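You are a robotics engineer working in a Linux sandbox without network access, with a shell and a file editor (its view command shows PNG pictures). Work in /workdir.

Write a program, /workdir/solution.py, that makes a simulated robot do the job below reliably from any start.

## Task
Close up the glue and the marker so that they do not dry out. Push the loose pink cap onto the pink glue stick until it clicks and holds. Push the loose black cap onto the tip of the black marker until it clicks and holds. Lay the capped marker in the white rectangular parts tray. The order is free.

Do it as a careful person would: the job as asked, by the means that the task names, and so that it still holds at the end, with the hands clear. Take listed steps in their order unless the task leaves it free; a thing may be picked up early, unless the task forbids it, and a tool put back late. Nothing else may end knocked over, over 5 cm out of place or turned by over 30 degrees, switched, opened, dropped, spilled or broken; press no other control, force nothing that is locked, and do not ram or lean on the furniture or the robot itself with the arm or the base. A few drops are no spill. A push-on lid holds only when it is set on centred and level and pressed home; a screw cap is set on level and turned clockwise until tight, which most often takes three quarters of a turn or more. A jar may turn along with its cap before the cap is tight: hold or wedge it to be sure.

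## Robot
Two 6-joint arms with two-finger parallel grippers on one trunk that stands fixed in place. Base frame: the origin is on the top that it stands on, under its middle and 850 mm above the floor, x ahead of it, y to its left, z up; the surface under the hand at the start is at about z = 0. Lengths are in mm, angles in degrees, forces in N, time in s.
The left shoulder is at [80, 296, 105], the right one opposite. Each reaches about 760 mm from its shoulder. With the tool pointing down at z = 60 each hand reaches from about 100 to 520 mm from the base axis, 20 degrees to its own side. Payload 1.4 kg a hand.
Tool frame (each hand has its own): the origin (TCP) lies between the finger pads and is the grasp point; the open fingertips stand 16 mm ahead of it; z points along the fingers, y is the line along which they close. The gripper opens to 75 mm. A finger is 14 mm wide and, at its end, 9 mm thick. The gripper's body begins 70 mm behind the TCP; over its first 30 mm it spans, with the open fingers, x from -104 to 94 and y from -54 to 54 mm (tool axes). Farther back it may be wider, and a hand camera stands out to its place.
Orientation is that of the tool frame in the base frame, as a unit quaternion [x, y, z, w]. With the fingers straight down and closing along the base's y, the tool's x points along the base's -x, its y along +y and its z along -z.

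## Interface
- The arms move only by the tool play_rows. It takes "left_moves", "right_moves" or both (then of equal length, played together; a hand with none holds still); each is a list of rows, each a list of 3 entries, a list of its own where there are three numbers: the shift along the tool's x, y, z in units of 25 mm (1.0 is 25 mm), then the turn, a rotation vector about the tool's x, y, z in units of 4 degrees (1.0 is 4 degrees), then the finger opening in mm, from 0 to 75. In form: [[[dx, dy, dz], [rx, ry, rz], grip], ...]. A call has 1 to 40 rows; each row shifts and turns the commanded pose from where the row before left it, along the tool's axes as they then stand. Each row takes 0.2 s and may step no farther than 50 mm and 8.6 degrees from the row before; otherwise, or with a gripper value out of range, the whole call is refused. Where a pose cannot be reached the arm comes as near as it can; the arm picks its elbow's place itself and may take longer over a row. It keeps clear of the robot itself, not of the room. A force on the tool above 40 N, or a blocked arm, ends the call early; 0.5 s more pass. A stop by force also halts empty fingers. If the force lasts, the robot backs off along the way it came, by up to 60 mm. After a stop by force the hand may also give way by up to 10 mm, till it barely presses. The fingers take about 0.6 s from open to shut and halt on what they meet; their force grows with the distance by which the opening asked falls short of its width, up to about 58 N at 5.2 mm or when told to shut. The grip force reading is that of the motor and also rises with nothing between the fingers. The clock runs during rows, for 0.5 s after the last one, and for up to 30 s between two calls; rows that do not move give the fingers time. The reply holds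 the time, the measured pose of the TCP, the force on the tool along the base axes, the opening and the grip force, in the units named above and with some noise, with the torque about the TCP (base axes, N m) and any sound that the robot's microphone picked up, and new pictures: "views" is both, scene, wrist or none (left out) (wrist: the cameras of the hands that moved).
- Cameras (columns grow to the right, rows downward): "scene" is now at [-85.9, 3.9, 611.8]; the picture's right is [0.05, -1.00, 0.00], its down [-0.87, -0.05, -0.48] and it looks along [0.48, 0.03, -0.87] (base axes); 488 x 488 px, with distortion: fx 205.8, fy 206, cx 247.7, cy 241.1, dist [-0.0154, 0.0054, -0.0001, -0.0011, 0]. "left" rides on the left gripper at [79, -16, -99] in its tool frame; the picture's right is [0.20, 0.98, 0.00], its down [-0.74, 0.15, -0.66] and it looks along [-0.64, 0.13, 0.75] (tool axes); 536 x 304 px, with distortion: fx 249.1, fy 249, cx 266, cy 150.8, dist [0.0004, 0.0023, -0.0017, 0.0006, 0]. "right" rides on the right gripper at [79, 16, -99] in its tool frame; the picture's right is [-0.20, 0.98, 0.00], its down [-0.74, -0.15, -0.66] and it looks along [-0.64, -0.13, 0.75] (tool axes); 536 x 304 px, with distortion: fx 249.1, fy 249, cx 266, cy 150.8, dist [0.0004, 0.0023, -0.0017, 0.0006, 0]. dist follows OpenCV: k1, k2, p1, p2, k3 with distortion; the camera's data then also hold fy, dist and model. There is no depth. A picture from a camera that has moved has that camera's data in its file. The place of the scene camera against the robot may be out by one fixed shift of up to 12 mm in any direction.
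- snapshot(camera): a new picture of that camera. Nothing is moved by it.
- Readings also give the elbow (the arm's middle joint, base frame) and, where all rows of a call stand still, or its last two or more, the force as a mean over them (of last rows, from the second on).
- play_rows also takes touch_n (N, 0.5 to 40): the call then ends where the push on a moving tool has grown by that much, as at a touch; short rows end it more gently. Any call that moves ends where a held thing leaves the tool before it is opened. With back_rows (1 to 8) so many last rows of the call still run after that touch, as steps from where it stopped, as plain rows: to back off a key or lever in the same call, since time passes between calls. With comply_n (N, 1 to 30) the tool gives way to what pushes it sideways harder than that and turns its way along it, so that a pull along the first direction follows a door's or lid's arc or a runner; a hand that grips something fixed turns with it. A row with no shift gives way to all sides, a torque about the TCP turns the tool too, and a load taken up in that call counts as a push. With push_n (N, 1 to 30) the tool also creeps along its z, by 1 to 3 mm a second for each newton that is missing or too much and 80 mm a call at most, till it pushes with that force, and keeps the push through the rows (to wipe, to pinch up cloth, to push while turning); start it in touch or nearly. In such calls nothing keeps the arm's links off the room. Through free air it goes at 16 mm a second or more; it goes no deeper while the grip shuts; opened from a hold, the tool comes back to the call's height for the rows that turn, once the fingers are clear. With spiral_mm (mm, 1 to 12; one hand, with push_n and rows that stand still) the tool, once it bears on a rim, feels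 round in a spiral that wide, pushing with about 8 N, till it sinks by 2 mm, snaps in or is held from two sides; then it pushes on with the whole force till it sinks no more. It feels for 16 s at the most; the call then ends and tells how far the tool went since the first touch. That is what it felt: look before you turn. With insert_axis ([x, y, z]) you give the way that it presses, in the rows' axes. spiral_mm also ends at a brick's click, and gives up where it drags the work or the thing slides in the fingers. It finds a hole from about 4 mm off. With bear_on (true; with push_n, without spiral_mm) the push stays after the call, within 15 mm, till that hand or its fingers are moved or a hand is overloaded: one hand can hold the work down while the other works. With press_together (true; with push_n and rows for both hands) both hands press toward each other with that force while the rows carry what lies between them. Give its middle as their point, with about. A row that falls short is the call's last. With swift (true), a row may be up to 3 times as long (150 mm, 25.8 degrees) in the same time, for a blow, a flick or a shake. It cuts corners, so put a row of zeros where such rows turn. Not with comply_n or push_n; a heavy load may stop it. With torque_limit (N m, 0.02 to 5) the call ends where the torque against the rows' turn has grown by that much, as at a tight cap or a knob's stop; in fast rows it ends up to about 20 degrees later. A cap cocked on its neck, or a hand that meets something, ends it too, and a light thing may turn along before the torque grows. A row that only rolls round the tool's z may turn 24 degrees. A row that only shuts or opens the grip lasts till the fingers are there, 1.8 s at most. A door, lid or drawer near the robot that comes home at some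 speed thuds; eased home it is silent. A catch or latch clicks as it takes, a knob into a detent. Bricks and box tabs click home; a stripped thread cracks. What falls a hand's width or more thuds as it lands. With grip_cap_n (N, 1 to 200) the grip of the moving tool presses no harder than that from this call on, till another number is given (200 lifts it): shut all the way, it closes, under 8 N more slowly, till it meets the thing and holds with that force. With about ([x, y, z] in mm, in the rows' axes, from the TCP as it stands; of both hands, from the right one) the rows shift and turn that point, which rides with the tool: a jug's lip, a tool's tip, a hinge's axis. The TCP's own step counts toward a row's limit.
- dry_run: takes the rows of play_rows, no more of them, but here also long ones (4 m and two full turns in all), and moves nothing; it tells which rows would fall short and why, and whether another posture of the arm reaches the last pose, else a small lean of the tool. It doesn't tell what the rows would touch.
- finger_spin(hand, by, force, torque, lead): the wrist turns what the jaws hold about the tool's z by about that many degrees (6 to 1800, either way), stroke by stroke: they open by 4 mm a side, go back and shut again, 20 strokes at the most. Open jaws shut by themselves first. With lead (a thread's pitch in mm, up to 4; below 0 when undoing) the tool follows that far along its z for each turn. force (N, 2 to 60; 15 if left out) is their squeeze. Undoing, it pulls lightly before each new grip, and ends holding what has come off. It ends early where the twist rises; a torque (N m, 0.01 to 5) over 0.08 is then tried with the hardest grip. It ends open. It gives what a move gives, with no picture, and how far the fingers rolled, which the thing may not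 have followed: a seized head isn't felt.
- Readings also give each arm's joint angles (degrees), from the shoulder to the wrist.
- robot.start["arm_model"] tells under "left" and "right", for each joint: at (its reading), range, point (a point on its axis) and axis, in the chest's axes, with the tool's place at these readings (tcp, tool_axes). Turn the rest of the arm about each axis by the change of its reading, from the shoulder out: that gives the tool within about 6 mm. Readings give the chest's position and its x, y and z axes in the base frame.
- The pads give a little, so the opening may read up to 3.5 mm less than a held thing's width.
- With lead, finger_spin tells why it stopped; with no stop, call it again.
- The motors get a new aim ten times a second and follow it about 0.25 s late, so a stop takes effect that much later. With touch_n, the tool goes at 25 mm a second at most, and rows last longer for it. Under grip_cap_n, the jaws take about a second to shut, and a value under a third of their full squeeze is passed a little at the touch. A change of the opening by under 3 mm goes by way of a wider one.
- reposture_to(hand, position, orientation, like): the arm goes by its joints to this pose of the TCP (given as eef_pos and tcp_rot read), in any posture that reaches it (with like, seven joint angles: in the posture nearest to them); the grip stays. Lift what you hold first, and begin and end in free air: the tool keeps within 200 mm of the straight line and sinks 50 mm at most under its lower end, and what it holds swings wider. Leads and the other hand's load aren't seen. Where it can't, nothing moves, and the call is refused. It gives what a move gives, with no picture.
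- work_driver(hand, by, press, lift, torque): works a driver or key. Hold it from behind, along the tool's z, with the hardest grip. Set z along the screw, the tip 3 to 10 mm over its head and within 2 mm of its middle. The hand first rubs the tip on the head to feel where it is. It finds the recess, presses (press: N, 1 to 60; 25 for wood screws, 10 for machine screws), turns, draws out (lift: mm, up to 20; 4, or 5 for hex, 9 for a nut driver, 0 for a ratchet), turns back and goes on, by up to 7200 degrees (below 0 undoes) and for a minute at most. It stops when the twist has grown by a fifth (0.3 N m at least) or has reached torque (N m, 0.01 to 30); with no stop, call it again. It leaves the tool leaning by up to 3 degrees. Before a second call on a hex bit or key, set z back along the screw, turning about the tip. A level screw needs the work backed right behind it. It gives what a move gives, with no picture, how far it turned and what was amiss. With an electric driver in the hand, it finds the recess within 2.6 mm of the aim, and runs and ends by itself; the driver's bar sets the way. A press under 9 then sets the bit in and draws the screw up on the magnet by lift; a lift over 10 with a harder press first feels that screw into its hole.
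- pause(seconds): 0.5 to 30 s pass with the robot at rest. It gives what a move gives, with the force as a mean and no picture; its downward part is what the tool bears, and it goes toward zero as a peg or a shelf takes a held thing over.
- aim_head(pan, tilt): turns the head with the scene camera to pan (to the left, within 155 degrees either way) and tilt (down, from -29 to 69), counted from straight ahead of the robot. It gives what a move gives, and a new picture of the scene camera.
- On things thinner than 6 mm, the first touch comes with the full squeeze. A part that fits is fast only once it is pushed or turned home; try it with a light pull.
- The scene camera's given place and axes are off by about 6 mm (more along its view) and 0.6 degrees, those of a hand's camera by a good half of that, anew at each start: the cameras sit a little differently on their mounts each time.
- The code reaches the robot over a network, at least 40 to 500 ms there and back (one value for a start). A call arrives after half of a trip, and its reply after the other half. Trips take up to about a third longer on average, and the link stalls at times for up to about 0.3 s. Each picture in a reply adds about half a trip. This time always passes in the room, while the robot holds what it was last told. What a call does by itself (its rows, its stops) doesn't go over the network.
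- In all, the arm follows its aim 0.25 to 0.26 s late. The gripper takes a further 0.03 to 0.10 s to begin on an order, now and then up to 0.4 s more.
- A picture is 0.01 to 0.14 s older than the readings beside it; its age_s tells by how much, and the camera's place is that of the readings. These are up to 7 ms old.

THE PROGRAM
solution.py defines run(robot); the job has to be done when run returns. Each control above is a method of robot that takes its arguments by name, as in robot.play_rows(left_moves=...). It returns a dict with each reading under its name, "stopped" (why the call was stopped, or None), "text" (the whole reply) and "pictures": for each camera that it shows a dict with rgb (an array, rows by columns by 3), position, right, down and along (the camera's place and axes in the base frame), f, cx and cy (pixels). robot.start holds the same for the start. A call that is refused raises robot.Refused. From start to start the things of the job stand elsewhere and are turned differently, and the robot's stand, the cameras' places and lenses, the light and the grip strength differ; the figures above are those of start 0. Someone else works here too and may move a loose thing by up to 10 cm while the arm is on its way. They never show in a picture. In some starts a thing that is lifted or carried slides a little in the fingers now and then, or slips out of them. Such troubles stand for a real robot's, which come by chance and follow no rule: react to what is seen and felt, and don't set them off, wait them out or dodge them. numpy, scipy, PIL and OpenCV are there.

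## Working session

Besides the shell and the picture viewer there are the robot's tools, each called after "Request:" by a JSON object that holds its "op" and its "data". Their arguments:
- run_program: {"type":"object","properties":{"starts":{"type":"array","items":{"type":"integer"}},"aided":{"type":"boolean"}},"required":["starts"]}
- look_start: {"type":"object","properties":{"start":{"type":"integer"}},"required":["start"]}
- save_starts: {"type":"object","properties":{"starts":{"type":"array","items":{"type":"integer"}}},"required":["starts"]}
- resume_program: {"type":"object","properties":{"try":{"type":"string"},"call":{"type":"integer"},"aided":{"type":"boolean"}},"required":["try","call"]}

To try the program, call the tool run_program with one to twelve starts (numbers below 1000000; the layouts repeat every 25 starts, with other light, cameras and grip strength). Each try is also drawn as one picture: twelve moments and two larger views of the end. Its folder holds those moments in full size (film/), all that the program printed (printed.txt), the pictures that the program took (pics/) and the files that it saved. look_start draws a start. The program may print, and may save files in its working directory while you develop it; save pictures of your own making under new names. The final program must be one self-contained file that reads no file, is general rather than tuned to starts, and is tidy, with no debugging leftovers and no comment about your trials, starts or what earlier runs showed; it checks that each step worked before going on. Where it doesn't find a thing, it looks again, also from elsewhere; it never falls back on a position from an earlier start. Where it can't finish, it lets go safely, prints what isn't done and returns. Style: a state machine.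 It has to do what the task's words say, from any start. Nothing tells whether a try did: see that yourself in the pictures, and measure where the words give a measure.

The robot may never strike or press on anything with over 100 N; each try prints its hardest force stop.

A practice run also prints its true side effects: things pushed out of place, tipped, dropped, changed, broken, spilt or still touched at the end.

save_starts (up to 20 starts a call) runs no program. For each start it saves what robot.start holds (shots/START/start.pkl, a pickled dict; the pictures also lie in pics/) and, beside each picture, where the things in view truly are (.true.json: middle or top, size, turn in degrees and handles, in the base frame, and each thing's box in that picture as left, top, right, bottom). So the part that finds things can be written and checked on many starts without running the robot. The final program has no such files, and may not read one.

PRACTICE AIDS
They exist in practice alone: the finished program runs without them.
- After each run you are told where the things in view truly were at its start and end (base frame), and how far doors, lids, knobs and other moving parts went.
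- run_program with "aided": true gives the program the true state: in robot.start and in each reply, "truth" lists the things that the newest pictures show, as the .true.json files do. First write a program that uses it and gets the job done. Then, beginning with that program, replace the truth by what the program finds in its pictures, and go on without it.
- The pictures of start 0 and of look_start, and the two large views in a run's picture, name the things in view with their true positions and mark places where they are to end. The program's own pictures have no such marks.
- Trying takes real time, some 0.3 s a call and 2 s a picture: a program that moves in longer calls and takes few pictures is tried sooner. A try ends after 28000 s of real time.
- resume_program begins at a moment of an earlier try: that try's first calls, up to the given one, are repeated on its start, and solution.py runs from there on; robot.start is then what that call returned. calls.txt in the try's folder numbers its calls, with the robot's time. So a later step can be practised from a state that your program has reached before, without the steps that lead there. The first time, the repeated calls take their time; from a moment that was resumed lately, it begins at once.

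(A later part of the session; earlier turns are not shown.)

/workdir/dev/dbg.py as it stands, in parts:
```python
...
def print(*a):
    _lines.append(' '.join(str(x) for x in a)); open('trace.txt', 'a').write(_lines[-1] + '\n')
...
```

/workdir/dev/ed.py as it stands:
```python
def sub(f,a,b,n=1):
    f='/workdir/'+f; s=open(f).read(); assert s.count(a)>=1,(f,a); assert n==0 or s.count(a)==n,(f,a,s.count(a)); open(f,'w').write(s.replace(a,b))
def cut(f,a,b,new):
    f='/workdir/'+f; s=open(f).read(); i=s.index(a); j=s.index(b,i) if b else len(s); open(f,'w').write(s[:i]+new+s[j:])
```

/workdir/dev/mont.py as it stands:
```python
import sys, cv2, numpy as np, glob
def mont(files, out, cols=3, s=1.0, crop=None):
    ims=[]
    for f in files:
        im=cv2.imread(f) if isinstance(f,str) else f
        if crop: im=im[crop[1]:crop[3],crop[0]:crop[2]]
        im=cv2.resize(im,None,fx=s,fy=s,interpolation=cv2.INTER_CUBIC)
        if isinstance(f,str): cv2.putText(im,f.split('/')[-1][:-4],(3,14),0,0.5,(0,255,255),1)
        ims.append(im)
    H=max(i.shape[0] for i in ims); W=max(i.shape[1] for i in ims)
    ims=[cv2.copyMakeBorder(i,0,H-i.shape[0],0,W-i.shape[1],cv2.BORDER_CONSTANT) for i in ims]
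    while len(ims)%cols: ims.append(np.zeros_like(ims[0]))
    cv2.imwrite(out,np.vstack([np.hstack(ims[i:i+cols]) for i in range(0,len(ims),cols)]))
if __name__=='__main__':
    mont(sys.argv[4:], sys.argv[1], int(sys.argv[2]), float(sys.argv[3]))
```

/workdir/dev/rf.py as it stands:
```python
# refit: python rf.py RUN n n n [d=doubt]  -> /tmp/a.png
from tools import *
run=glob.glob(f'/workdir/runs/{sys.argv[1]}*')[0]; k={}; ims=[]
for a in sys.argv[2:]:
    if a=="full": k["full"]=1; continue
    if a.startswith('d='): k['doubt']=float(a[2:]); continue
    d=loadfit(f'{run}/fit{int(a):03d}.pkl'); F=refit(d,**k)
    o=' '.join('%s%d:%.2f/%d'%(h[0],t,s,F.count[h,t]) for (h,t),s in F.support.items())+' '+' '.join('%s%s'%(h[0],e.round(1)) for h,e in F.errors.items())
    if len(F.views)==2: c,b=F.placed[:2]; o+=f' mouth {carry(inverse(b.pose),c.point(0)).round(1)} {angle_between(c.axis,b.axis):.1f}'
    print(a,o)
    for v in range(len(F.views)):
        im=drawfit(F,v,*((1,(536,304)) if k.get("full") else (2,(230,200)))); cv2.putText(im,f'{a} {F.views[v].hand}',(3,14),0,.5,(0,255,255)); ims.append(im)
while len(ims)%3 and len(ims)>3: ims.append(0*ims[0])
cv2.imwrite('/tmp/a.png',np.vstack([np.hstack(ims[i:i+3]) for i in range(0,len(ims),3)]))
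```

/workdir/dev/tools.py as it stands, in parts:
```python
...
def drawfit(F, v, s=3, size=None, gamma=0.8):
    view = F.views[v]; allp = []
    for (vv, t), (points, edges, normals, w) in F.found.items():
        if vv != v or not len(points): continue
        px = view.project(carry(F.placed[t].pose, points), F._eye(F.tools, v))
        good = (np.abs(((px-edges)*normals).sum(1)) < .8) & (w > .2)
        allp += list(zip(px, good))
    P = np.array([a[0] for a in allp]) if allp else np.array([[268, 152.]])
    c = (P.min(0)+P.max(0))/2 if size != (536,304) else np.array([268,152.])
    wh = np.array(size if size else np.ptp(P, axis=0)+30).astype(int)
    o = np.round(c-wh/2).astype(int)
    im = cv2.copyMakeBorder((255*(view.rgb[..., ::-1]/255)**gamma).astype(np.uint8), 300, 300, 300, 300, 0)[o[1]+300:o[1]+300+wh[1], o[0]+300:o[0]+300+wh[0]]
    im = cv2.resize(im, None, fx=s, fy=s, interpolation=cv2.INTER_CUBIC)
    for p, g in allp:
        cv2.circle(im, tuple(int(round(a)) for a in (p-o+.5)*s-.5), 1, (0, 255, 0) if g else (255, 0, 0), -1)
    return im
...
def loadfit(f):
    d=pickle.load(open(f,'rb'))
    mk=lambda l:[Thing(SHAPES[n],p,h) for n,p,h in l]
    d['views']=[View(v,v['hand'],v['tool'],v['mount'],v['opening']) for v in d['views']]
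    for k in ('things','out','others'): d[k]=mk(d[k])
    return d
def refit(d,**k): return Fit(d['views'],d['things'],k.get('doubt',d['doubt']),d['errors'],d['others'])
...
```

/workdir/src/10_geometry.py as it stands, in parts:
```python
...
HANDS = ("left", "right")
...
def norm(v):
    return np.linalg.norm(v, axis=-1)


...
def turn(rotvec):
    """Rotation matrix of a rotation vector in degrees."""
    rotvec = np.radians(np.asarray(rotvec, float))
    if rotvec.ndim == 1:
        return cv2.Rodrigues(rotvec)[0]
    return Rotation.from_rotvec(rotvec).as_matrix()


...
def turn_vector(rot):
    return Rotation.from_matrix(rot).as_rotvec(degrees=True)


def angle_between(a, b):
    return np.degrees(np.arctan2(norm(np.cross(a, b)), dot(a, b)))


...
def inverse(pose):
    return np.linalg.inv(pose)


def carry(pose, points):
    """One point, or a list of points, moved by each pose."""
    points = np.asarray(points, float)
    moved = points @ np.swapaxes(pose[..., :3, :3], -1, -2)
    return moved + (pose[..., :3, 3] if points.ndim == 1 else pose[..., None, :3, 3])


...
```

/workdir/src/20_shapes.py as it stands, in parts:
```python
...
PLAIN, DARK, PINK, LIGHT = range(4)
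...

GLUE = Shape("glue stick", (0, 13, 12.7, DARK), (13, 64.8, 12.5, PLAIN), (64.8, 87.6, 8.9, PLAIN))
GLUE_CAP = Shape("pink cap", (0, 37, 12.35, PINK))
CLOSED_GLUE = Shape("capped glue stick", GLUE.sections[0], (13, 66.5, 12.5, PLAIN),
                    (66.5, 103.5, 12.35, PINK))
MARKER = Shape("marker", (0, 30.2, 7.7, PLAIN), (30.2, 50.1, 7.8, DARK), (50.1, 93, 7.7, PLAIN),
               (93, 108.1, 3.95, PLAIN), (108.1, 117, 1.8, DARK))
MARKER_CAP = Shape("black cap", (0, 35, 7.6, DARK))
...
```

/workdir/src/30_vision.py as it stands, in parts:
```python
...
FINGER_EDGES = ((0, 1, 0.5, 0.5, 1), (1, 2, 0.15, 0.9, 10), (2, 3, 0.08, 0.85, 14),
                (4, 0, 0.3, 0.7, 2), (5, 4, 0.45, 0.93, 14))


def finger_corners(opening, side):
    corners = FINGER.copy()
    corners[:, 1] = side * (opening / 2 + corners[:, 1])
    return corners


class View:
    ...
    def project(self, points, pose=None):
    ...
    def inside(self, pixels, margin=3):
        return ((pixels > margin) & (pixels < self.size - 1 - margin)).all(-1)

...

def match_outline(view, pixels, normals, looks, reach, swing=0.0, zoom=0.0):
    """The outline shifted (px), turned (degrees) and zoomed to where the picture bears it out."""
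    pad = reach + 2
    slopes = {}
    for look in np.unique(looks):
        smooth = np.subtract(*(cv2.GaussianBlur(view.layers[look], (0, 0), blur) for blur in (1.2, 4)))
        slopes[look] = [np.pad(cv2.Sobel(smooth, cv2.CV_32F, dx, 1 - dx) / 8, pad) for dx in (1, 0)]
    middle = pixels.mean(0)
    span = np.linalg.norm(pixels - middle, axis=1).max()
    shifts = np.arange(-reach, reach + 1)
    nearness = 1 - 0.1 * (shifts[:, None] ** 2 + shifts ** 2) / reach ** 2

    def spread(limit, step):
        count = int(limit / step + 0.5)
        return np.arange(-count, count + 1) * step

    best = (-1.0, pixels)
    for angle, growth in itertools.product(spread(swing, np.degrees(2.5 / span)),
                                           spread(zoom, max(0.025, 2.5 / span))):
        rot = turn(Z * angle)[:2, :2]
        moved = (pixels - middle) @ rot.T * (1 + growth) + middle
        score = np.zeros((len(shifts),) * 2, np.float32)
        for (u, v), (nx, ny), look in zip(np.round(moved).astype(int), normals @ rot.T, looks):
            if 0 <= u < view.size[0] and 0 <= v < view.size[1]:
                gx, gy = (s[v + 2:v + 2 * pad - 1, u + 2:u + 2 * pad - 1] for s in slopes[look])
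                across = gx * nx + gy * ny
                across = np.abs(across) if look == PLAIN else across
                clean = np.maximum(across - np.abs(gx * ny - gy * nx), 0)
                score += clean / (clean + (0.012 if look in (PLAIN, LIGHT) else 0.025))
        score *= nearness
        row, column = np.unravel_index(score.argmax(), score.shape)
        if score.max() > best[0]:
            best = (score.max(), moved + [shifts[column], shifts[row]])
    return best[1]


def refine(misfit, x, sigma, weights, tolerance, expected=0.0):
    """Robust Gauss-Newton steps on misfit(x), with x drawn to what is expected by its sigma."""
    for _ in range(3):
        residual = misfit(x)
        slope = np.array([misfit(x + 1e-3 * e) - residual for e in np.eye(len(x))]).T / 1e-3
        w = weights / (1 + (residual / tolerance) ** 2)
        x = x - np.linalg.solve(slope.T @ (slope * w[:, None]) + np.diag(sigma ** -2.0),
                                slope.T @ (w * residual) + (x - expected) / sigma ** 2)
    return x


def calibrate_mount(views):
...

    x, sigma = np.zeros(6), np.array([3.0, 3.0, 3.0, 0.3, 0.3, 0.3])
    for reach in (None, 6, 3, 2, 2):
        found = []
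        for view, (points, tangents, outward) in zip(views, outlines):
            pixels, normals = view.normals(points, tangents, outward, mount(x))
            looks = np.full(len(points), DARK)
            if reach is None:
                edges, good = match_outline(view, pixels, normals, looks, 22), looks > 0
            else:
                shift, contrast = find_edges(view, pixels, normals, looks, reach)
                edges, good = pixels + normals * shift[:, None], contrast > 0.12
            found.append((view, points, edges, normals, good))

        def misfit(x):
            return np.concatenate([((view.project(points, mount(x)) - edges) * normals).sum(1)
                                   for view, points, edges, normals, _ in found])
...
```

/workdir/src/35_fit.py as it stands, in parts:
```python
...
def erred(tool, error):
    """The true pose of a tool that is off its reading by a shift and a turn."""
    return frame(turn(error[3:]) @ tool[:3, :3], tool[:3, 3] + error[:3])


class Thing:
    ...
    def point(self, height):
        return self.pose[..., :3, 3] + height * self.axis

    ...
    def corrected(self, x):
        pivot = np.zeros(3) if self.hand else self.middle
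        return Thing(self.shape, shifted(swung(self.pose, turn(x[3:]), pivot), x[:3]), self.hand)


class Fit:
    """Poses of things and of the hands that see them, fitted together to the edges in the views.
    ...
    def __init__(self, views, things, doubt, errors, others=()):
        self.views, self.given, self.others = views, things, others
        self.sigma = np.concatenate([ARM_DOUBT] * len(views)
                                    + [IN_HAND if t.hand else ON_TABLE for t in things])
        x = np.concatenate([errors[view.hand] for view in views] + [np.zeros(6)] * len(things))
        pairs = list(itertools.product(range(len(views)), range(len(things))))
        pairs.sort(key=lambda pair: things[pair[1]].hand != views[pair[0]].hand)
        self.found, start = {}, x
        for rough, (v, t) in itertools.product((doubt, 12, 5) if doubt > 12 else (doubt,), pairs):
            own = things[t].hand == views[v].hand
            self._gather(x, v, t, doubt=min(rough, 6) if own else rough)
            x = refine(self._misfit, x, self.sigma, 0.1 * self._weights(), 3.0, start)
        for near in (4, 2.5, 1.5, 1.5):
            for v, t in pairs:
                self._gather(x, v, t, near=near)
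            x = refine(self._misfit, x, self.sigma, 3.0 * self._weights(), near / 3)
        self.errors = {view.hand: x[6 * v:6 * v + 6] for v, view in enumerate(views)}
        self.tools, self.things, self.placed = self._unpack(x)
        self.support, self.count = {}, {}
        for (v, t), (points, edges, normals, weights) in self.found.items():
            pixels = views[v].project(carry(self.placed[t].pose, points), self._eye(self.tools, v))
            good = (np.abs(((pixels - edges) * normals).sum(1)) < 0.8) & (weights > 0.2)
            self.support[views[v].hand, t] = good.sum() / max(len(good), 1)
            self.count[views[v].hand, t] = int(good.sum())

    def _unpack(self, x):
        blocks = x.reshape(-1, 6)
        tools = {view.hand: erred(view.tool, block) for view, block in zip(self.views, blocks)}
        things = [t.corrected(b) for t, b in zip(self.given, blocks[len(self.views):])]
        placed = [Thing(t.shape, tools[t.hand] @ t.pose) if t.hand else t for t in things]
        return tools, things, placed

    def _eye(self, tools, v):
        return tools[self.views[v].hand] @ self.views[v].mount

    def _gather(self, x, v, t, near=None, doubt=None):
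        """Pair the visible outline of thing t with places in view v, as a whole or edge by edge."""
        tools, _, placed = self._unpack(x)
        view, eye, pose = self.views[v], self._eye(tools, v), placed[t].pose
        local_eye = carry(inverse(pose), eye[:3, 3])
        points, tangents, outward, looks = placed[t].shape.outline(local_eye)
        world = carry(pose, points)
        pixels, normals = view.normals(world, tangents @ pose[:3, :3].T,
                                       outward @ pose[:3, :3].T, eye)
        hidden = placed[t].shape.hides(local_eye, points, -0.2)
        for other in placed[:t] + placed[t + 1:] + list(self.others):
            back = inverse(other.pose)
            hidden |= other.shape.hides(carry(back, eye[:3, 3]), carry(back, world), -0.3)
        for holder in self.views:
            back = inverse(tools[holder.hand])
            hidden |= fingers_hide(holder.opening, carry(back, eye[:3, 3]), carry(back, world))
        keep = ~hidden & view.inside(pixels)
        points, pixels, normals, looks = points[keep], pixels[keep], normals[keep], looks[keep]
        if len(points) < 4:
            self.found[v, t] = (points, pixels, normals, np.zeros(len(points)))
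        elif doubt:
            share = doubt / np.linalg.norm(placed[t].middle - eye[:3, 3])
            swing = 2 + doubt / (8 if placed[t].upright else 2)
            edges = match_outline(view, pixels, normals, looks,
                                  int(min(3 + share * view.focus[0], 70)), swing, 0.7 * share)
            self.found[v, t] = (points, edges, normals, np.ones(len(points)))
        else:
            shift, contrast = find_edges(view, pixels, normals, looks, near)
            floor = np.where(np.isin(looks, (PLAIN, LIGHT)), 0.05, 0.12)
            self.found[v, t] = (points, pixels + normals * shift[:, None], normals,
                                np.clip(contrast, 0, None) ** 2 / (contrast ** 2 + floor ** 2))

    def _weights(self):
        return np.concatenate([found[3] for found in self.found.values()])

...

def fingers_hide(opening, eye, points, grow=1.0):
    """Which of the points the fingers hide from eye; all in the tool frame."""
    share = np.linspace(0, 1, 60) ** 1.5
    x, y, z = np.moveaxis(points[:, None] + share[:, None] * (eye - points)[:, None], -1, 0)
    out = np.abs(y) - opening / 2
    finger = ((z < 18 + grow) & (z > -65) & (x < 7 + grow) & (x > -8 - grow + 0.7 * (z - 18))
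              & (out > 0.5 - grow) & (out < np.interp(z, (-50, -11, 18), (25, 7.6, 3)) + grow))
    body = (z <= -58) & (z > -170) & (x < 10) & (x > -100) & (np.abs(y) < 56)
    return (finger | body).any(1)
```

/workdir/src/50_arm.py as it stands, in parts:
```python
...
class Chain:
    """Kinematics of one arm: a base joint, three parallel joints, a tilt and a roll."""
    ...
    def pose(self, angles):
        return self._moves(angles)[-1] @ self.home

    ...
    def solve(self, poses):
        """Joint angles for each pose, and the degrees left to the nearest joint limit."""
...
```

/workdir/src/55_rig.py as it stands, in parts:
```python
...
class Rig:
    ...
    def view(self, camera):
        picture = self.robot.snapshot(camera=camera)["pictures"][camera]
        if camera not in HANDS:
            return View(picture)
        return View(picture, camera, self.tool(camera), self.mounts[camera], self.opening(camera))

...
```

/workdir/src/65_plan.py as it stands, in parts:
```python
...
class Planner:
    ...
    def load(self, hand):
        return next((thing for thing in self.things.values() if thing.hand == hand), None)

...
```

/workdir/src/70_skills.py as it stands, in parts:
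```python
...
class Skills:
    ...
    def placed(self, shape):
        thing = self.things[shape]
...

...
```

```bash
cd /workdir/dev && cat > e_tmp.py <<'E'
from ed import *
f='src/20_shapes.py'
sub(f,"(0, 13, 12.7, DARK), (13, 64.8","(0, 13.4, 12.7, DARK), (13.4, 64.8")
sub(f,"(13, 66.5, 12.5, PLAIN)","(13.4, 66.5, 12.5, PLAIN)")
sub(f,"(93, 108.1, 3.95, PLAIN), (108.1, 117, 1.8, DARK)","(93, 108.2, 4.1, PLAIN), (108.2, 116.8, 1.8, DARK)")
sub('src/65_plan.py',"108.1","108.2")
f='src/30_vision.py'
cut(f,"def match_outline(","def refine(",'''def match_outline(view, pixels, normals, looks, reach, swing=0.0, zoom=0.0):
    """The outline shifted (px), turned (degrees) and zoomed to where the picture bears it out.

    Also returns about how many of its points lie on an edge there, with their colour inside.
    """
    pad, maps = 2 * reach + 3, {}
    for look in np.unique(looks):
        layer = view.layers[look]
        smooth = np.subtract(*(cv2.GaussianBlur(layer, (0, 0), blur) for blur in (1.2, 4)))
        images = [cv2.Sobel(smooth, cv2.CV_32F, dx, 1 - dx) / 8 for dx in (1, 0)]
        wrong, right = INSIDE[look]
        images.append(((layer - wrong) / (right - wrong)).clip(0, 1))
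        maps[look] = [np.pad(image, pad) for image in images]
    middle = pixels.mean(0)
    span = np.linalg.norm(pixels - middle, axis=1).max()
    shifts = np.arange(-reach, reach + 1)
    nearness = 1 - 0.1 * (shifts[:, None] ** 2 + shifts ** 2) / reach ** 2

    def spread(limit, step):
        count = int(limit / step + 0.5)
        return np.arange(-count, count + 1) * step

    def window(image, pixel):
        u, v = np.round(pixel).astype(int) + pad - reach
        return image[v:v + len(shifts), u:u + len(shifts)]

    best = (pixels, 0.0)
    for angle, growth in itertools.product(spread(swing, np.degrees(2.5 / span)),
                                           spread(zoom, max(0.025, 2.5 / span))):
        rot = turn(Z * angle)[:2, :2]
        moved = (pixels - middle) @ rot.T * (1 + growth) + middle
        near = view.inside(moved, -reach)
        score = np.zeros((len(shifts),) * 2, np.float32)
        for pixel, normal, look in zip(moved[near], normals[near] @ rot.T, looks[near]):
            (nx, ny), (gx, gy) = normal.tolist(), (window(m, pixel) for m in maps[look][:2])
            step = gx * nx + gy * ny
            clean = ((np.abs(step) if look == PLAIN else step) - np.abs(gx * ny - gy * nx)).clip(0)
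            score += (clean / (clean + (0.012 if look in (PLAIN, LIGHT) else 0.025))
                      * window(maps[look][2], pixel - 1.5 * normal))
        score *= nearness
        row, column = np.unravel_index(score.argmax(), score.shape)
        if score.max() > best[1]:
            best = (moved + [shifts[column], shifts[row]], score.max())
    return best


''')
sub(f,"match_outline(view, pixels, normals, looks, 22), looks > 0","match_outline(view, pixels, normals, looks, 22)[0], looks > 0")
sub(f,'''def finger_corners(''','''# For each look, the values of its layer of a picture that are surely not, and well may be, on it.
INSIDE = {PLAIN: (0.22, 0.42), DARK: (0.75, 0.5), PINK: (-0.05, -0.2), LIGHT: (-0.35, -0.6)}


def finger_corners(''')
sub(f,'''(5, 4, 0.45, 0.93, 14))


# For''','''(5, 4, 0.45, 0.93, 14))

# For''')
f='src/35_fit.py'
cut(f,"        keep = ~hidden & view.inside(pixels)","        else:\n            shift, contrast",'''        share = doubt / norm(placed[t].middle - eye[:3, 3])
        reach = int(min(3 + share * view.focus[0], 70))
        keep = ~hidden & view.inside(pixels, 6 - reach)
        points, pixels, normals, looks = points[keep], pixels[keep], normals[keep], looks[keep]
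        if len(points) < 4:
            self.found[v, t] = (points, pixels, normals, np.zeros(len(points)))
        elif doubt:
            swing = 2 + doubt / (8 if placed[t].upright or placed[t].hand else 2)
            edges, score = match_outline(view, pixels, normals, looks, reach, swing, 0.7 * share)
            seen = view.inside(edges)
            self.found[v, t] = (points, edges, normals, 1.0 * seen * (score > 3 + seen.sum() / 8))
''')
sub(f,"def _gather(self, x, v, t, near=None, doubt=None):","def _gather(self, x, v, t, near=0.0, doubt=0.0):")
sub(f,'''            good = (np.abs(((pixels - edges) * normals).sum(1)) < 0.8) & (weights > 0.2)
''','''            good = (np.abs(((pixels - edges) * normals).sum(1)) < 1.1) & (weights > 0.2)
''')
sub(f,'''        pairs.sort(key=lambda pair: things[pair[1]].hand != views[pair[0]].hand)
''','''        pairs.sort(key=lambda pair: (things[pair[1]].hand != views[pair[0]].hand,
                                     -things[pair[1]].shape.length))
''')
sub(f,'''def fingers_hide(''','''def find_load(view, load):
    """Where a thing is that has slid in the fingers of the hand whose view this is."""
    starts = [load.corrected(np.r_[slide * load.axis, pivot * Y])
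              for pivot in range(-48, 49, 12) for slide in (-8, 0, 8)]
    fits = [Fit([view], [start], 6, {view.hand: np.zeros(6)}) for start in starts]
    return max(fits, key=lambda fit: fit.count[view.hand, 0] * fit.support[view.hand, 0]).things[0]


def fingers_hide(''')
E
python e_tmp.py; sed -i 's/< \.8) & (w > \.2)/< 1.1) \& (w > .2)/' tools.py dbg.py; cat > t23.py <<'E'
from tools import *
for n in (11,20,21):
    d=loadfit(f'/workdir/runs/017_start4/fit{n:03d}.pkl'); v=d['views'][0]; t=d['things'][-1]; t0=time.time()
    u=find_load(v,t); F=Fit([v],[u],4,{'left':np.zeros(6)}); print(n,F.support,F.count,angle_between(u.axis,t.axis),u.point(76),t.point(76),time.time()-t0)
E
export OMP_NUM_THREADS=1; (python t23.py > /tmp/o1; python rf.py 017_start6 10 11 12 d=30 >>/tmp/o1; python rf.py 017_start2 9 10 d=30 >> /tmp/o1;  python rf.py 017_start2 33 36 38 42 >> /tmp/o1 ) & python bench.py > /tmp/o2; wait; cat /tmp/o1 /tmp/o2
```

```text
11 {('left', 0): np.float64(0.888)} {('left', 0): 111} 18.115667676378695 [ 0.2  -0.33 11.85] [ 0.15  0.   10.92] 10.77682638168335
20 {('left', 0): np.float64(0.7226277372262774)} {('left', 0): 99} 32.35382352658229 [ 7.42 -0.22 10.09] [ 0.15  0.   10.92] 10.757985353469849
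21 {('left', 0): np.float64(0.706766917293233)} {('left', 0): 94} 27.828106080089984 [-0.18 -0.68 14.65] [ 0.15  0.   10.92] 10.87270998954773
10 l1:0.82/99 r0:1.00/30 r1:0.34/28 l0:0.00/0 l[ 5.9 12.4  0.5  2.4 -1.5  2.2] r[ -5.9 -12.4  -0.5  -3.4   2.   -3.1] mouth [-12.  -19.2 162.3] 11.9
11 l1:0.77/93 r0:1.00/30 r1:0.32/28 l0:0.05/1 l[ 6.  11.5  1.3  3.9 -2.7  3.7] r[ -6.  -11.5  -1.3  -4.6   3.2  -4.4] mouth [  3.3  -0.3 133.7] 5.7
12 l1:0.71/85 r0:1.00/30 r1:0.43/37 l0:0.00/0 l[ 6.  12.5 -0.6  5.2 -2.9  5.4] r[ -6.  -12.5   0.6  -5.8   3.1  -6.2] mouth [  5.8   0.2 137.7] 4.5
9 l1:0.79/96 r0:0.97/33 r1:0.47/24 l0:0.47/9 l[ -3.9  -0.8  -9.9  -2.6 -13.7   1.5] r[ 3.9  0.8  9.9  2.2 11.6 -1.4] mouth [ 25.6 -13.9 157.4] 23.2
10 l1:0.81/100 r0:0.97/35 r1:0.39/35 l0:0.32/7 l[ 1.2 -2.4 -7.9  1.  -3.   2.8] r[-1.2  2.4  7.9 -1.3  1.6 -2.7] mouth [ -6.4   4.4 134. ] 9.5
33 r0:0.91/41 l1:0.89/162 r1:0.76/90 l0:1.00/42 l[-8.2  5.8 -6.3 -0.5 -1.3  2.2] r[  8.9 -12.8 -10.5  -4.5  -0.3  -1.7] mouth [-14.4 -14.9 109.3] 4.4
36 r0:0.76/34 l1:0.92/168 r1:0.83/86 l0:1.00/42 l[-7.3  9.7 -0.2  0.   1.1  0.3] r[  7.2 -10.1 -11.9  -4.2  -0.6   0.4] mouth [-0.8  0.2 93.8] 1.0
38 r0:0.69/31 l1:0.90/151 r1:0.77/75 l0:0.91/39 l[-6.8  8.8  1.4  0.5  1.7  0.7] r[  8.1 -10.4  -9.1  -5.6  -0.    0.1] mouth [ 1.2 -1.  89.5] 1.3
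42 r0:0.76/34 l1:0.96/122 r1:0.91/91 l0:0.95/39 l[-8.2 10.7  1.2 -0.8  2.   1. ] r[  6.5 -10.1 -12.3  -6.8   1.   -0.1] mouth [-0.4  0.3 68.7] 0.4
015 000 marker 1  1.2  1.2  1.2  1.2  1.2  1.2  1.1  1.2
015 005 black  1  0.3  0.3  0.3  0.3  0.3  0.3  0.3  0.3
015 010 black  2  2.1  2.1  2.2  2.2  2.2  2.2  2.2  2.2
015 020 black  2  0.5  0.5  0.5  0.5  0.5  0.5  0.5  0.5
015 029 tray   1  0.3  0.3  0.3  0.3 20.8 23.9  0.3  0.3
015 031 tray   1  0.3  0.3  0.3  0.3  0.3 25.5  0.3  0.3
015 033 tray   1  0.4  0.4  0.4  0.4 10.9  0.4  0.4  0.4
015 036 pink c 1  0.2  0.2  0.2  0.2  0.2  0.2  0.2  0.2
015 041 pink c 2  5.2  7.6  7.0  5.8  5.0  6.7  5.2  5.2
60 of 72 192
```

```bash
cd /workdir/dev && cat > t24.py <<'E'
from tools import *
import tools
d=loadfit(f'/workdir/runs/{sys.argv[1]}/fit{int(sys.argv[2]):03d}.pkl')
g=Fit._gather; ims=[]
def gg(self,x,v,t,near=0.,doubt=0.):
    g(self,x,v,t,near,doubt)
    if doubt>6:
        p,e,n,w=self.found[v,t]; view=self.views[v]; tl,_,pl=self._unpack(x)
        px=view.project(carry(pl[t].pose,p),self._eye(tl,v)); print(view.hand,t,doubt,len(p),w.sum(),(e-px).mean(0),x[:12].round(1))
        im=cv2.resize(view.rgb[:150,170:370,::-1].astype(np.uint8),None,fx=2,fy=2)
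        for a,b in zip(px,e):
            cv2.circle(im,tuple(((a-(170,0))*2).astype(int).tolist()),1,(255,0,0),-1); cv2.circle(im,tuple(((b-(170,0))*2).astype(int).tolist()),1,(0,255,0),-1)
        ims.append(im)
Fit._gather=gg
refit(d,doubt=float(sys.argv[3]))
cv2.imwrite('/tmp/a.png',np.hstack(ims[:3]))
E
OMP_NUM_THREADS=1 python t24.py 017_start6 10 30
```

```text
right 1 30.0 91 84.0 [-34.  -2.] [ 0.  0.  0. -0.  0.  0.  0.  0.  0.  0.  0.  0.]
left 0 30.0 0 0.0 [nan nan] [  5.1  11.   -3.5   0.9  -0.7   0.9  -5.1 -11.    3.5  -1.5   0.4  -1.7]
right 1 12 88 85.0 [0. 2.] [  5.1  11.   -3.6   0.9  -0.6   0.9  -5.1 -11.    3.6  -1.5   0.4  -1.7]
left 0 12 0 0.0 [nan nan] [  4.4  10.4  -1.8   0.9  -0.3   0.7  -4.4 -10.4   1.8  -1.6   0.3  -1.4]/workdir/dev/t24.py:9: RuntimeWarning: Mean of empty slice.
  px=view.project(carry(pl[t].pose,p),self._eye(tl,v)); print(view.hand,t,doubt,len(p),w.sum(),(e-px).mean(0),x[:12].round(1))
numpy/_core/_methods.py:136: RuntimeWarning: invalid value encountered in divide
  ret = um.true_divide(
```

View /tmp/a.png

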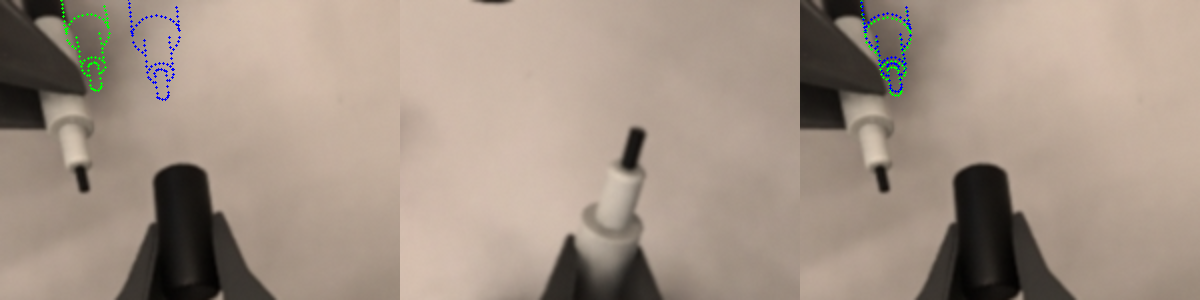

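```bash
cd /workdir/dev && cat > t25.py <<'E'
from tools import *
def jac(ch,T):
    q=ch.solve(T)[0][0]; P=ch.pose(q); J=[]
    for e in np.eye(6):
        Q=ch.pose(q+e*.1); J.append(np.r_[Q[:3,3]-P[:3,3],turn_vector(Q[:3,:3]@P[:3,:3].T)]/.1)
    return np.array(J).T
for run in sorted(glob.glob('/workdir/runs/01[567]_*')):
    k=run.split('start')[1]; st=pickle.load(open(f'/workdir/shots/{k}/start.pkl','rb')); ch={h:Chain(st['arm_model'][h],np.array(st['chest position'],float)) for h in HANDS}
    last={}; good=None
    sup={int(l.split()[1]):[float(x.split(':')[1].split('/')[0]) for x in l.split() if ':' in x] for l in open(run+'/trace.txt') if l.startswith('  fit')}
    for f in sorted(glob.glob(run+'/fit*.pkl')):
        d=pickle.load(open(f,'rb')); n=int(f[-7:-4])
        if len(d['views'])==1 and not d['things'][0][2] and sup[n][0]>.65: last[d['views'][0]['hand']]=(d['views'][0]['tool'],d['out_errors'][d['views'][0]['hand']])
        if len(d['views'])==2 and min(sup[n])>.55: good=d; break
    if not good or good['things'][0][0]!='black cap': continue
    tools={v['hand']:v['tool'] for v in good['views']}
    def mouth(E):
        c,b=[erred(tools[h],E[h])@p for _,p,h in good['out']]; return (inverse(b)@c)[:3,3]
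    ref=mouth(good['out_errors']); o=[]
    o.append(mouth({h:np.zeros(6) for h in HANDS})-ref)
    o.append(mouth({h:np.r_[last[h][1][:3],tools[h][:3,:3]@last[h][0][:3,:3].T@last[h][1][3:]] for h in HANDS})-ref)
    for sig in ((1,1,1,2,2,2),(1,.5,.5,3,3,3)):
        E={}
        for h in HANDS:
            J=jac(ch[h],last[h][0]); P=np.diag(np.square(sig)); R=np.diag(np.square([4,4,2,1,1,3.]))
            E[h]=jac(ch[h],tools[h])@P@J.T@np.linalg.solve(J@P@J.T+R,last[h][1])
        o.append(mouth(E)-ref)
    print(run[14:],*[f'{x.round(0)} {norm(x):.0f}' for x in o],'  l',last['left'][1].round(0),'r',last['right'][1].round(0))
E
python t25.py
```

```text
Traceback (most recent call last):
  File "/workdir/dev/t25.py", line 10, in <module>
    sup={int(l.split()[1]):[float(x.split(':')[1].split('/')[0]) for x in l.split() if ':' in x] for l in open(run+'/trace.txt') if l.startswith('  fit')}
                                                                                                          ~~~~^^^^^^^^^^^^^^^^^^
FileNotFoundError: [Errno 2] No such file or directory: '/workdir/runs/015_start20/trace.txt'
```

```bash
cd /workdir/dev && sed -i 's/01\[567\]_/01[67]_/' t25.py && python t25.py
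```

```text
016_start0 [ 8. -4. -5.] 10 [10. -7. -5.] 13 [ 3. -2. -4.] 6 [ 1. -2. -4.] 4   l [-2.  3. -4. -2.  0. -0.] r [-2.  1. -3. -1.  2.  0.]
016_start2 [-6. 15. 14.] 21 [-5.  6.  8.] 11 [-8.  8.  6.] 13 [-8.  8.  7.] 13   l [-0.  2. -2. -1.  0. -0.] r [  5. -10.  -7.  -6.   3.  -0.]
016_start20 [-13.   3.  -4.] 14 [ 0.  6. -4.] 7 [-10.   7.  -3.] 13 [-11.   8.  -2.] 13   l [-6. -8. -3. -5. -0. -0.] r [-3. -2. -1. -3. -1.  0.]
016_start5 [  1.  -1. -10.] 10 [-1. -6. -8.] 10 [ 5. -6. -4.] 8 [ 4. -6. -4.] 9   l [ 3. 12. -4.  1. -0.  0.] r [ 2.  6. -2. -2. -2. -0.]
017_start0 [ 8.  2. -4.] 9 [10. -1. -5.] 12 [ 1.  3. -2.] 4 [-1.  3. -2.] 4   l [-2.  2. -4. -3.  0. -0.] r [-1.  0. -3. -1.  2.  0.]
017_start1 [-4.  3.  5.] 7 [-6.  7. -2.] 9 [-12.   5.   1.] 13 [-12.   4.   2.] 13   l [-4.  0. -1. -3.  0. -0.] r [ -0.  -1. -12.  -3.   1.   0.]
017_start2 [-6. 16. 13.] 21 [-7. 10. -1.] 13 [-3.  9.  9.] 13 [-3.  6. 10.] 12   l [-0.  2. -2. -1.  0. -0.] r [  8.  -5. -14.  -5.  -2.  -0.]
017_start7 [-12.   6.  -4.] 15 [-6. 11. -4.] 13 [-11.   8.  -5.] 15 [-11.   7.  -5.] 14   l [ 0. -7.  0. -2. -0. -0.] r [ 0. -1.  1. -2. -0. -0.]
```

```bash
cd /workdir/dev && cat > e_tmp.py <<'E'
from ed import *
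f='src/35_fit.py'
cut(f,"    starts = [load.corrected","def fingers_hide(",'''    fits = [Fit([view], [load.corrected(np.r_[0, 0, 0, pivot * Y])], 10, {view.hand: np.zeros(6)})
            for pivot in range(-48, 49, 12)]
    return max(fits, key=Fit.merit).things[0]


''')
sub(f,"min(rough, 6) if own","min(rough, 10) if own")
sub(f,"        share = doubt / norm(placed[t].middle - eye[:3, 3])\n        reach = int(min(3 + share * view.focus[0], 70))",
"        share = doubt / np.median(norm(world - eye[:3, 3]))\n        reach = int(min(3 + share * view.focus[0], 80))")
sub(f,"reach, swing, 0.7 * share)","reach, swing,\n                                         min(0.7 * share, 0.2))")
sub(f,'''    def _unpack(self, x):''','''    def sees(self, hand, i):
        return self.support[hand, i] > 0.52 and self.count[hand, i] >= 12

    def merit(self):
        return sum(self.count[pair] * support for pair, support in self.support.items())

    def _unpack(self, x):''')
E
python e_tmp.py; export OMP_NUM_THREADS=1; (python t23.py > /tmp/o1; python rf.py 017_start6 10 11 12 d=45 >>/tmp/o1; python rf.py 017_start2 9 10 d=45 >> /tmp/o1 ) ; cat /tmp/o1; grep -n "tray" ../runs/017_start7/trace.txt | cut -c1-150 | tail -6; python rf.py 017_start0 43 44 45
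```

```text
11 {('left', 0): np.float64(0.8870967741935484)} {('left', 0): 110} 18.28350297789022 [ 0.55 -0.41 11.37] [ 0.15  0.   10.92] 5.2113306522369385
20 {('left', 0): np.float64(0.7251908396946565)} {('left', 0): 95} 23.50914807674663 [-0.04 -0.93 13.18] [ 0.15  0.   10.92] 5.506484270095825
21 {('left', 0): np.float64(0.6103896103896104)} {('left', 0): 94} 49.09434809496713 [11.4   0.11  8.38] [ 0.15  0.   10.92] 5.767712831497192
10 l1:0.82/99 r0:1.00/30 r1:0.38/31 l0:0.00/0 l[ 5.7 13.7 -1.8 -1.2  0.7 -1.4] r[ -5.7 -13.7   1.8   0.3  -0.6   0.4] mouth [-14.5 -26.3 161.5] 4.7
11 l1:0.77/93 r0:1.00/30 r1:0.32/28 l0:0.05/1 l[ 6.  11.5  1.3  3.9 -2.7  3.7] r[ -6.  -11.5  -1.3  -4.6   3.2  -4.4] mouth [  3.3  -0.3 133.7] 5.7
12 l1:0.71/85 r0:1.00/30 r1:0.43/37 l0:0.00/0 l[ 6.  12.5 -0.6  5.2 -2.9  5.4] r[ -6.  -12.5   0.6  -5.8   3.1  -6.2] mouth [  5.8   0.2 137.7] 4.5
9 l1:0.80/97 r0:0.97/33 r1:0.46/23 l0:0.47/9 l[ -3.8  -0.8 -10.   -2.6 -13.6   1.7] r[ 3.8  0.8 10.   2.2 11.6 -1.5] mouth [ 25.8 -13.9 157.5] 23.0
10 l1:0.81/100 r0:0.97/35 r1:0.39/35 l0:0.32/7 l[ 1.2 -2.4 -7.9  1.  -3.   2.8] r[-1.2  2.4  7.9 -1.3  1.6 -2.7] mouth [ -6.4   4.4 134. ] 9.5
9:  found tray 0.55 [570. 153.   6.] [0. 0. 1.]
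209:  fit 35 ['tray', 'capped marker'] 30 l1:0.87/97 l0:0.86/121 l[ -6.5 -12.6   3.5   1.2  -1.2  -1.1] 2.3s
210:  fit 36 ['tray', 'capped marker'] 7 l1:0.85/96 l0:0.77/109 l[-6.5 -7.7  3.4  1.9 -0.9 -0.2] 0.6s
211:  fit 37 ['capped marker', 'tray'] 15 l0:0.73/141 l1:0.96/196 l[ -2.8 -15.7   2.8   1.2  -1.5  -1. ] 1.5s
275:  found tray 0.48 [570. 162.   6.] [0. 0. 1.]
43 l1:0.92/110 l0:0.89/134 l[-3.   7.8 -3.1 -1.9  1.1  0.8]
44 l1:0.89/107 l0:0.74/119 l[-1.3  6.4 -4.9 -3.3  0.7  0.2]
45 l0:0.78/150 l1:0.95/192 l[-4.6  8.1 -5.1 -1.5  0.5  0.5]
```

View /tmp/a.png

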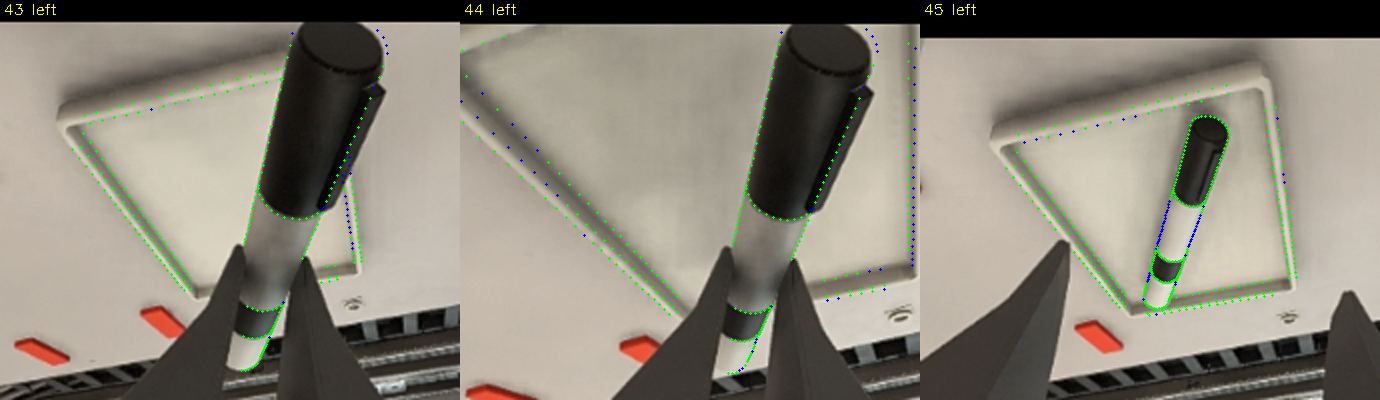

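```bash
cd /workdir/dev && cat > t26.py <<'E'
from tools import *
import tools
mo=match_outline
def m2(view,pixels,normals,looks,reach,swing=0,zoom=0):
    r=mo(view,pixels,normals,looks,reach,swing,zoom)
    if reach>40 and view.hand=='right':
        print(reach,round(swing,1),round(zoom,2),len(pixels),(r[0]-pixels).mean(0),r[1])
        r2=mo(view,pixels+eval(sys.argv[3]),normals,looks,8,12,.3); print(' true',(r2[0]-pixels).mean(0),r2[1],np.ptp(r2[0],axis=0)/np.ptp(pixels,axis=0))
        ims=[]
        for e in (r[0],r2[0]):
            im=cv2.resize(view.rgb[:110,180:320,::-1].astype(np.uint8),None,fx=4,fy=4,interpolation=cv2.INTER_CUBIC)
            for b in e: cv2.circle(im,tuple(((b-(180,0)+.5)*4).astype(int).tolist()),1,(0,255,0),-1)
            ims.append(im)
        cv2.imwrite('/tmp/a.png',np.hstack(ims))
    return r
tools.match_outline=m2
refit(loadfit(f'/workdir/runs/{sys.argv[1]}/fit{int(sys.argv[2]):03d}.pkl'),doubt=45)
E
OMP_NUM_THREADS=1 python t26.py 017_start6 10 "(-41,48)"
```

```text
57 7.6 0.15 106 [-43.  49.] 49.906864
 true [-43.  49.] 56.969063 [1.02 0.92]
```

View /tmp/a.png

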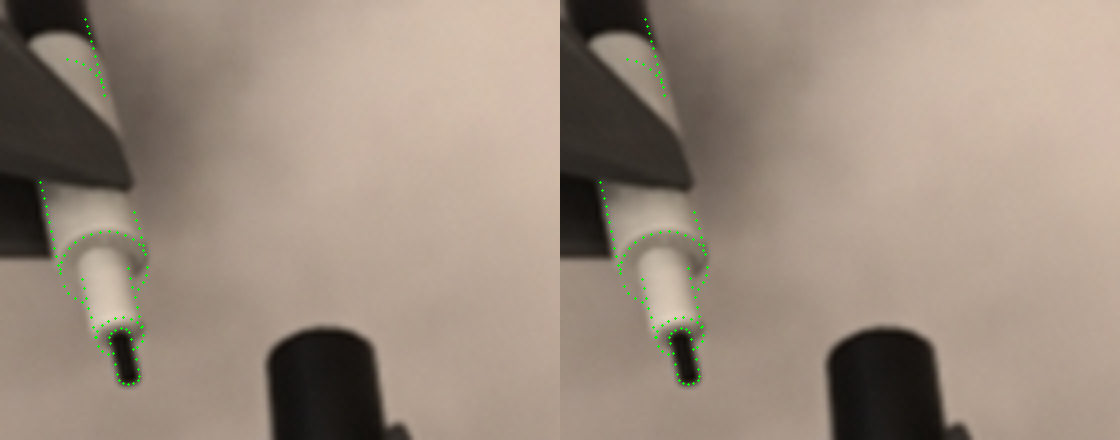

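```bash
cd /workdir/dev && cat > e_tmp.py <<'E'
from ed import *
f='src/35_fit.py'
sub(f,'''            x = refine(self._misfit, x, self.sigma, 0.1 * self._weights(), 3.0, start)
''','''            for tolerance in (rough + 3, 3):
                x = refine(self._misfit, x, self.sigma, 0.1 * self._weights(), tolerance, start)
''')
E
python e_tmp.py; export OMP_NUM_THREADS=1; ( python rf.py 017_start6 10 11 12 d=45 >/tmp/o1; python rf.py 017_start2 9 10 d=45 >> /tmp/o1; python bench.py make 017_start6 10 >> /tmp/o1;  ) & python bench.py > /tmp/o2; wait; cat /tmp/o1 /tmp/o2 | cut -c1-200
```

```text
10 l1:0.82/99 r0:1.00/30 r1:0.38/31 l0:0.00/0 l[ 5.7 13.7 -1.8 -1.2  0.7 -1.4] r[ -5.7 -13.7   1.8   0.3  -0.6   0.4] mouth [-14.5 -26.3 161.5] 4.7
11 l1:0.77/93 r0:1.00/30 r1:0.32/28 l0:0.05/1 l[ 6.  11.5  1.3  3.9 -2.7  3.7] r[ -6.  -11.5  -1.3  -4.6   3.2  -4.4] mouth [  3.3  -0.3 133.7] 5.7
12 l1:0.71/85 r0:1.00/30 r1:0.43/37 l0:0.00/0 l[ 6.  12.5 -0.6  5.2 -2.9  5.4] r[ -6.  -12.5   0.6  -5.8   3.1  -6.2] mouth [  5.8   0.2 137.7] 4.5
9 l1:0.80/98 r0:0.97/33 r1:0.49/25 l0:0.53/10 l[ -3.9  -0.7  -9.9  -2.6 -13.6   1.5] r[ 3.9  0.7  9.9  2.2 11.6 -1.4] mouth [ 25.6 -13.9 157.4] 23.1
10 l1:0.82/100 r0:0.97/35 r1:0.38/34 l0:0.22/5 l[ 1.3 -2.5 -8.1  0.9 -3.   3. ] r[-1.3  2.5  8.1 -1.2  1.6 -2.8] mouth [ -6.2   4.4 134.2] 9.7
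/workdir/runs/017_start6/fit010.pkl {('left', 1): np.float64(0.8099173553719008), ('right', 0): np.float64(1.0), ('right', 1): np.float64(0.780952380952381), ('left', 0): np.float64(0.0)} {'left': arr
015 000 marker 1  1.2  1.2  1.2  1.2  1.2  1.2  1.1  1.2
015 005 black  1  0.3  0.3  0.3  0.3  0.3  0.3  0.3  0.3
015 010 black  2  2.3  2.1  2.1  2.2  2.2  2.2  2.2  2.2
015 020 black  2  0.5  0.5  0.5  0.5  0.5  0.5  0.5  0.5
015 029 tray   1  0.3  0.3  0.3  0.3 20.8  0.3  0.3  0.3
015 031 tray   1  0.3  0.3  0.3  0.3  0.3 25.5  0.3  0.3
015 033 tray   1  0.4  0.4  0.4  0.4 10.9  0.4  0.4  0.4
015 036 pink c 1  0.2  0.2  0.2  0.2  0.2  0.2  0.2  0.2
015 041 pink c 2  5.6  7.6  6.9  5.8  5.1  5.8  5.3  5.2
61 of 72 184
```

```bash
cd /workdir/dev && export OMP_NUM_THREADS=1; ( python rf.py 017_start6 d=45 10 11 12  >/tmp/o1; python rf.py 017_start2 d=45 9 10  >> /tmp/o1 ) & python bench.py make 015 41 > /dev/null; python bench.py make 017_start2 9 33 > /dev/null; wait; cat /tmp/o1 | cut -c1-200
```

```text
10 l1:0.81/98 r0:1.00/30 r1:0.77/80 l0:0.00/0 l[-7.5 17.1  6.   1.5 -1.4  1.1] r[  7.5 -17.1  -6.   -3.2   1.8  -2.6] mouth [-10.1 -36.4 135.3] 10.5
11 l1:0.77/89 r0:1.00/30 r1:0.81/68 l0:0.78/25 l[-7.2 15.3  8.3  2.4 -1.4  0.5] r[  7.2 -15.3  -8.3  -3.4   1.8  -1.3] mouth [  2.8 -14.5 104.4] 2.1
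12 l1:0.73/83 r0:1.00/30 r1:0.86/73 l0:0.81/26 l[-9.  15.7  7.8  2.6 -1.5  1. ] r[  9.  -15.7  -7.8  -3.5   1.9  -1.9] mouth [  4.4 -13.8 103.8] 5.8
9 l1:0.73/91 r0:0.97/33 r1:0.67/67 l0:1.00/22 l[-8.6  6.  -1.7  2.1  0.6  1.1] r[ 8.6 -6.   1.7 -2.5 -1.4 -1.5] mouth [ -0.1 -12.5 134.3] 8.7
10 l1:0.78/96 r0:0.97/35 r1:0.85/127 l0:0.82/23 l[-7.6  5.2 -1.6  3.9  0.5 -0. ] r[ 7.6 -5.1  1.6 -4.  -0.8 -0.3] mouth [-12.1  -4.2 105.1] 20.5
```

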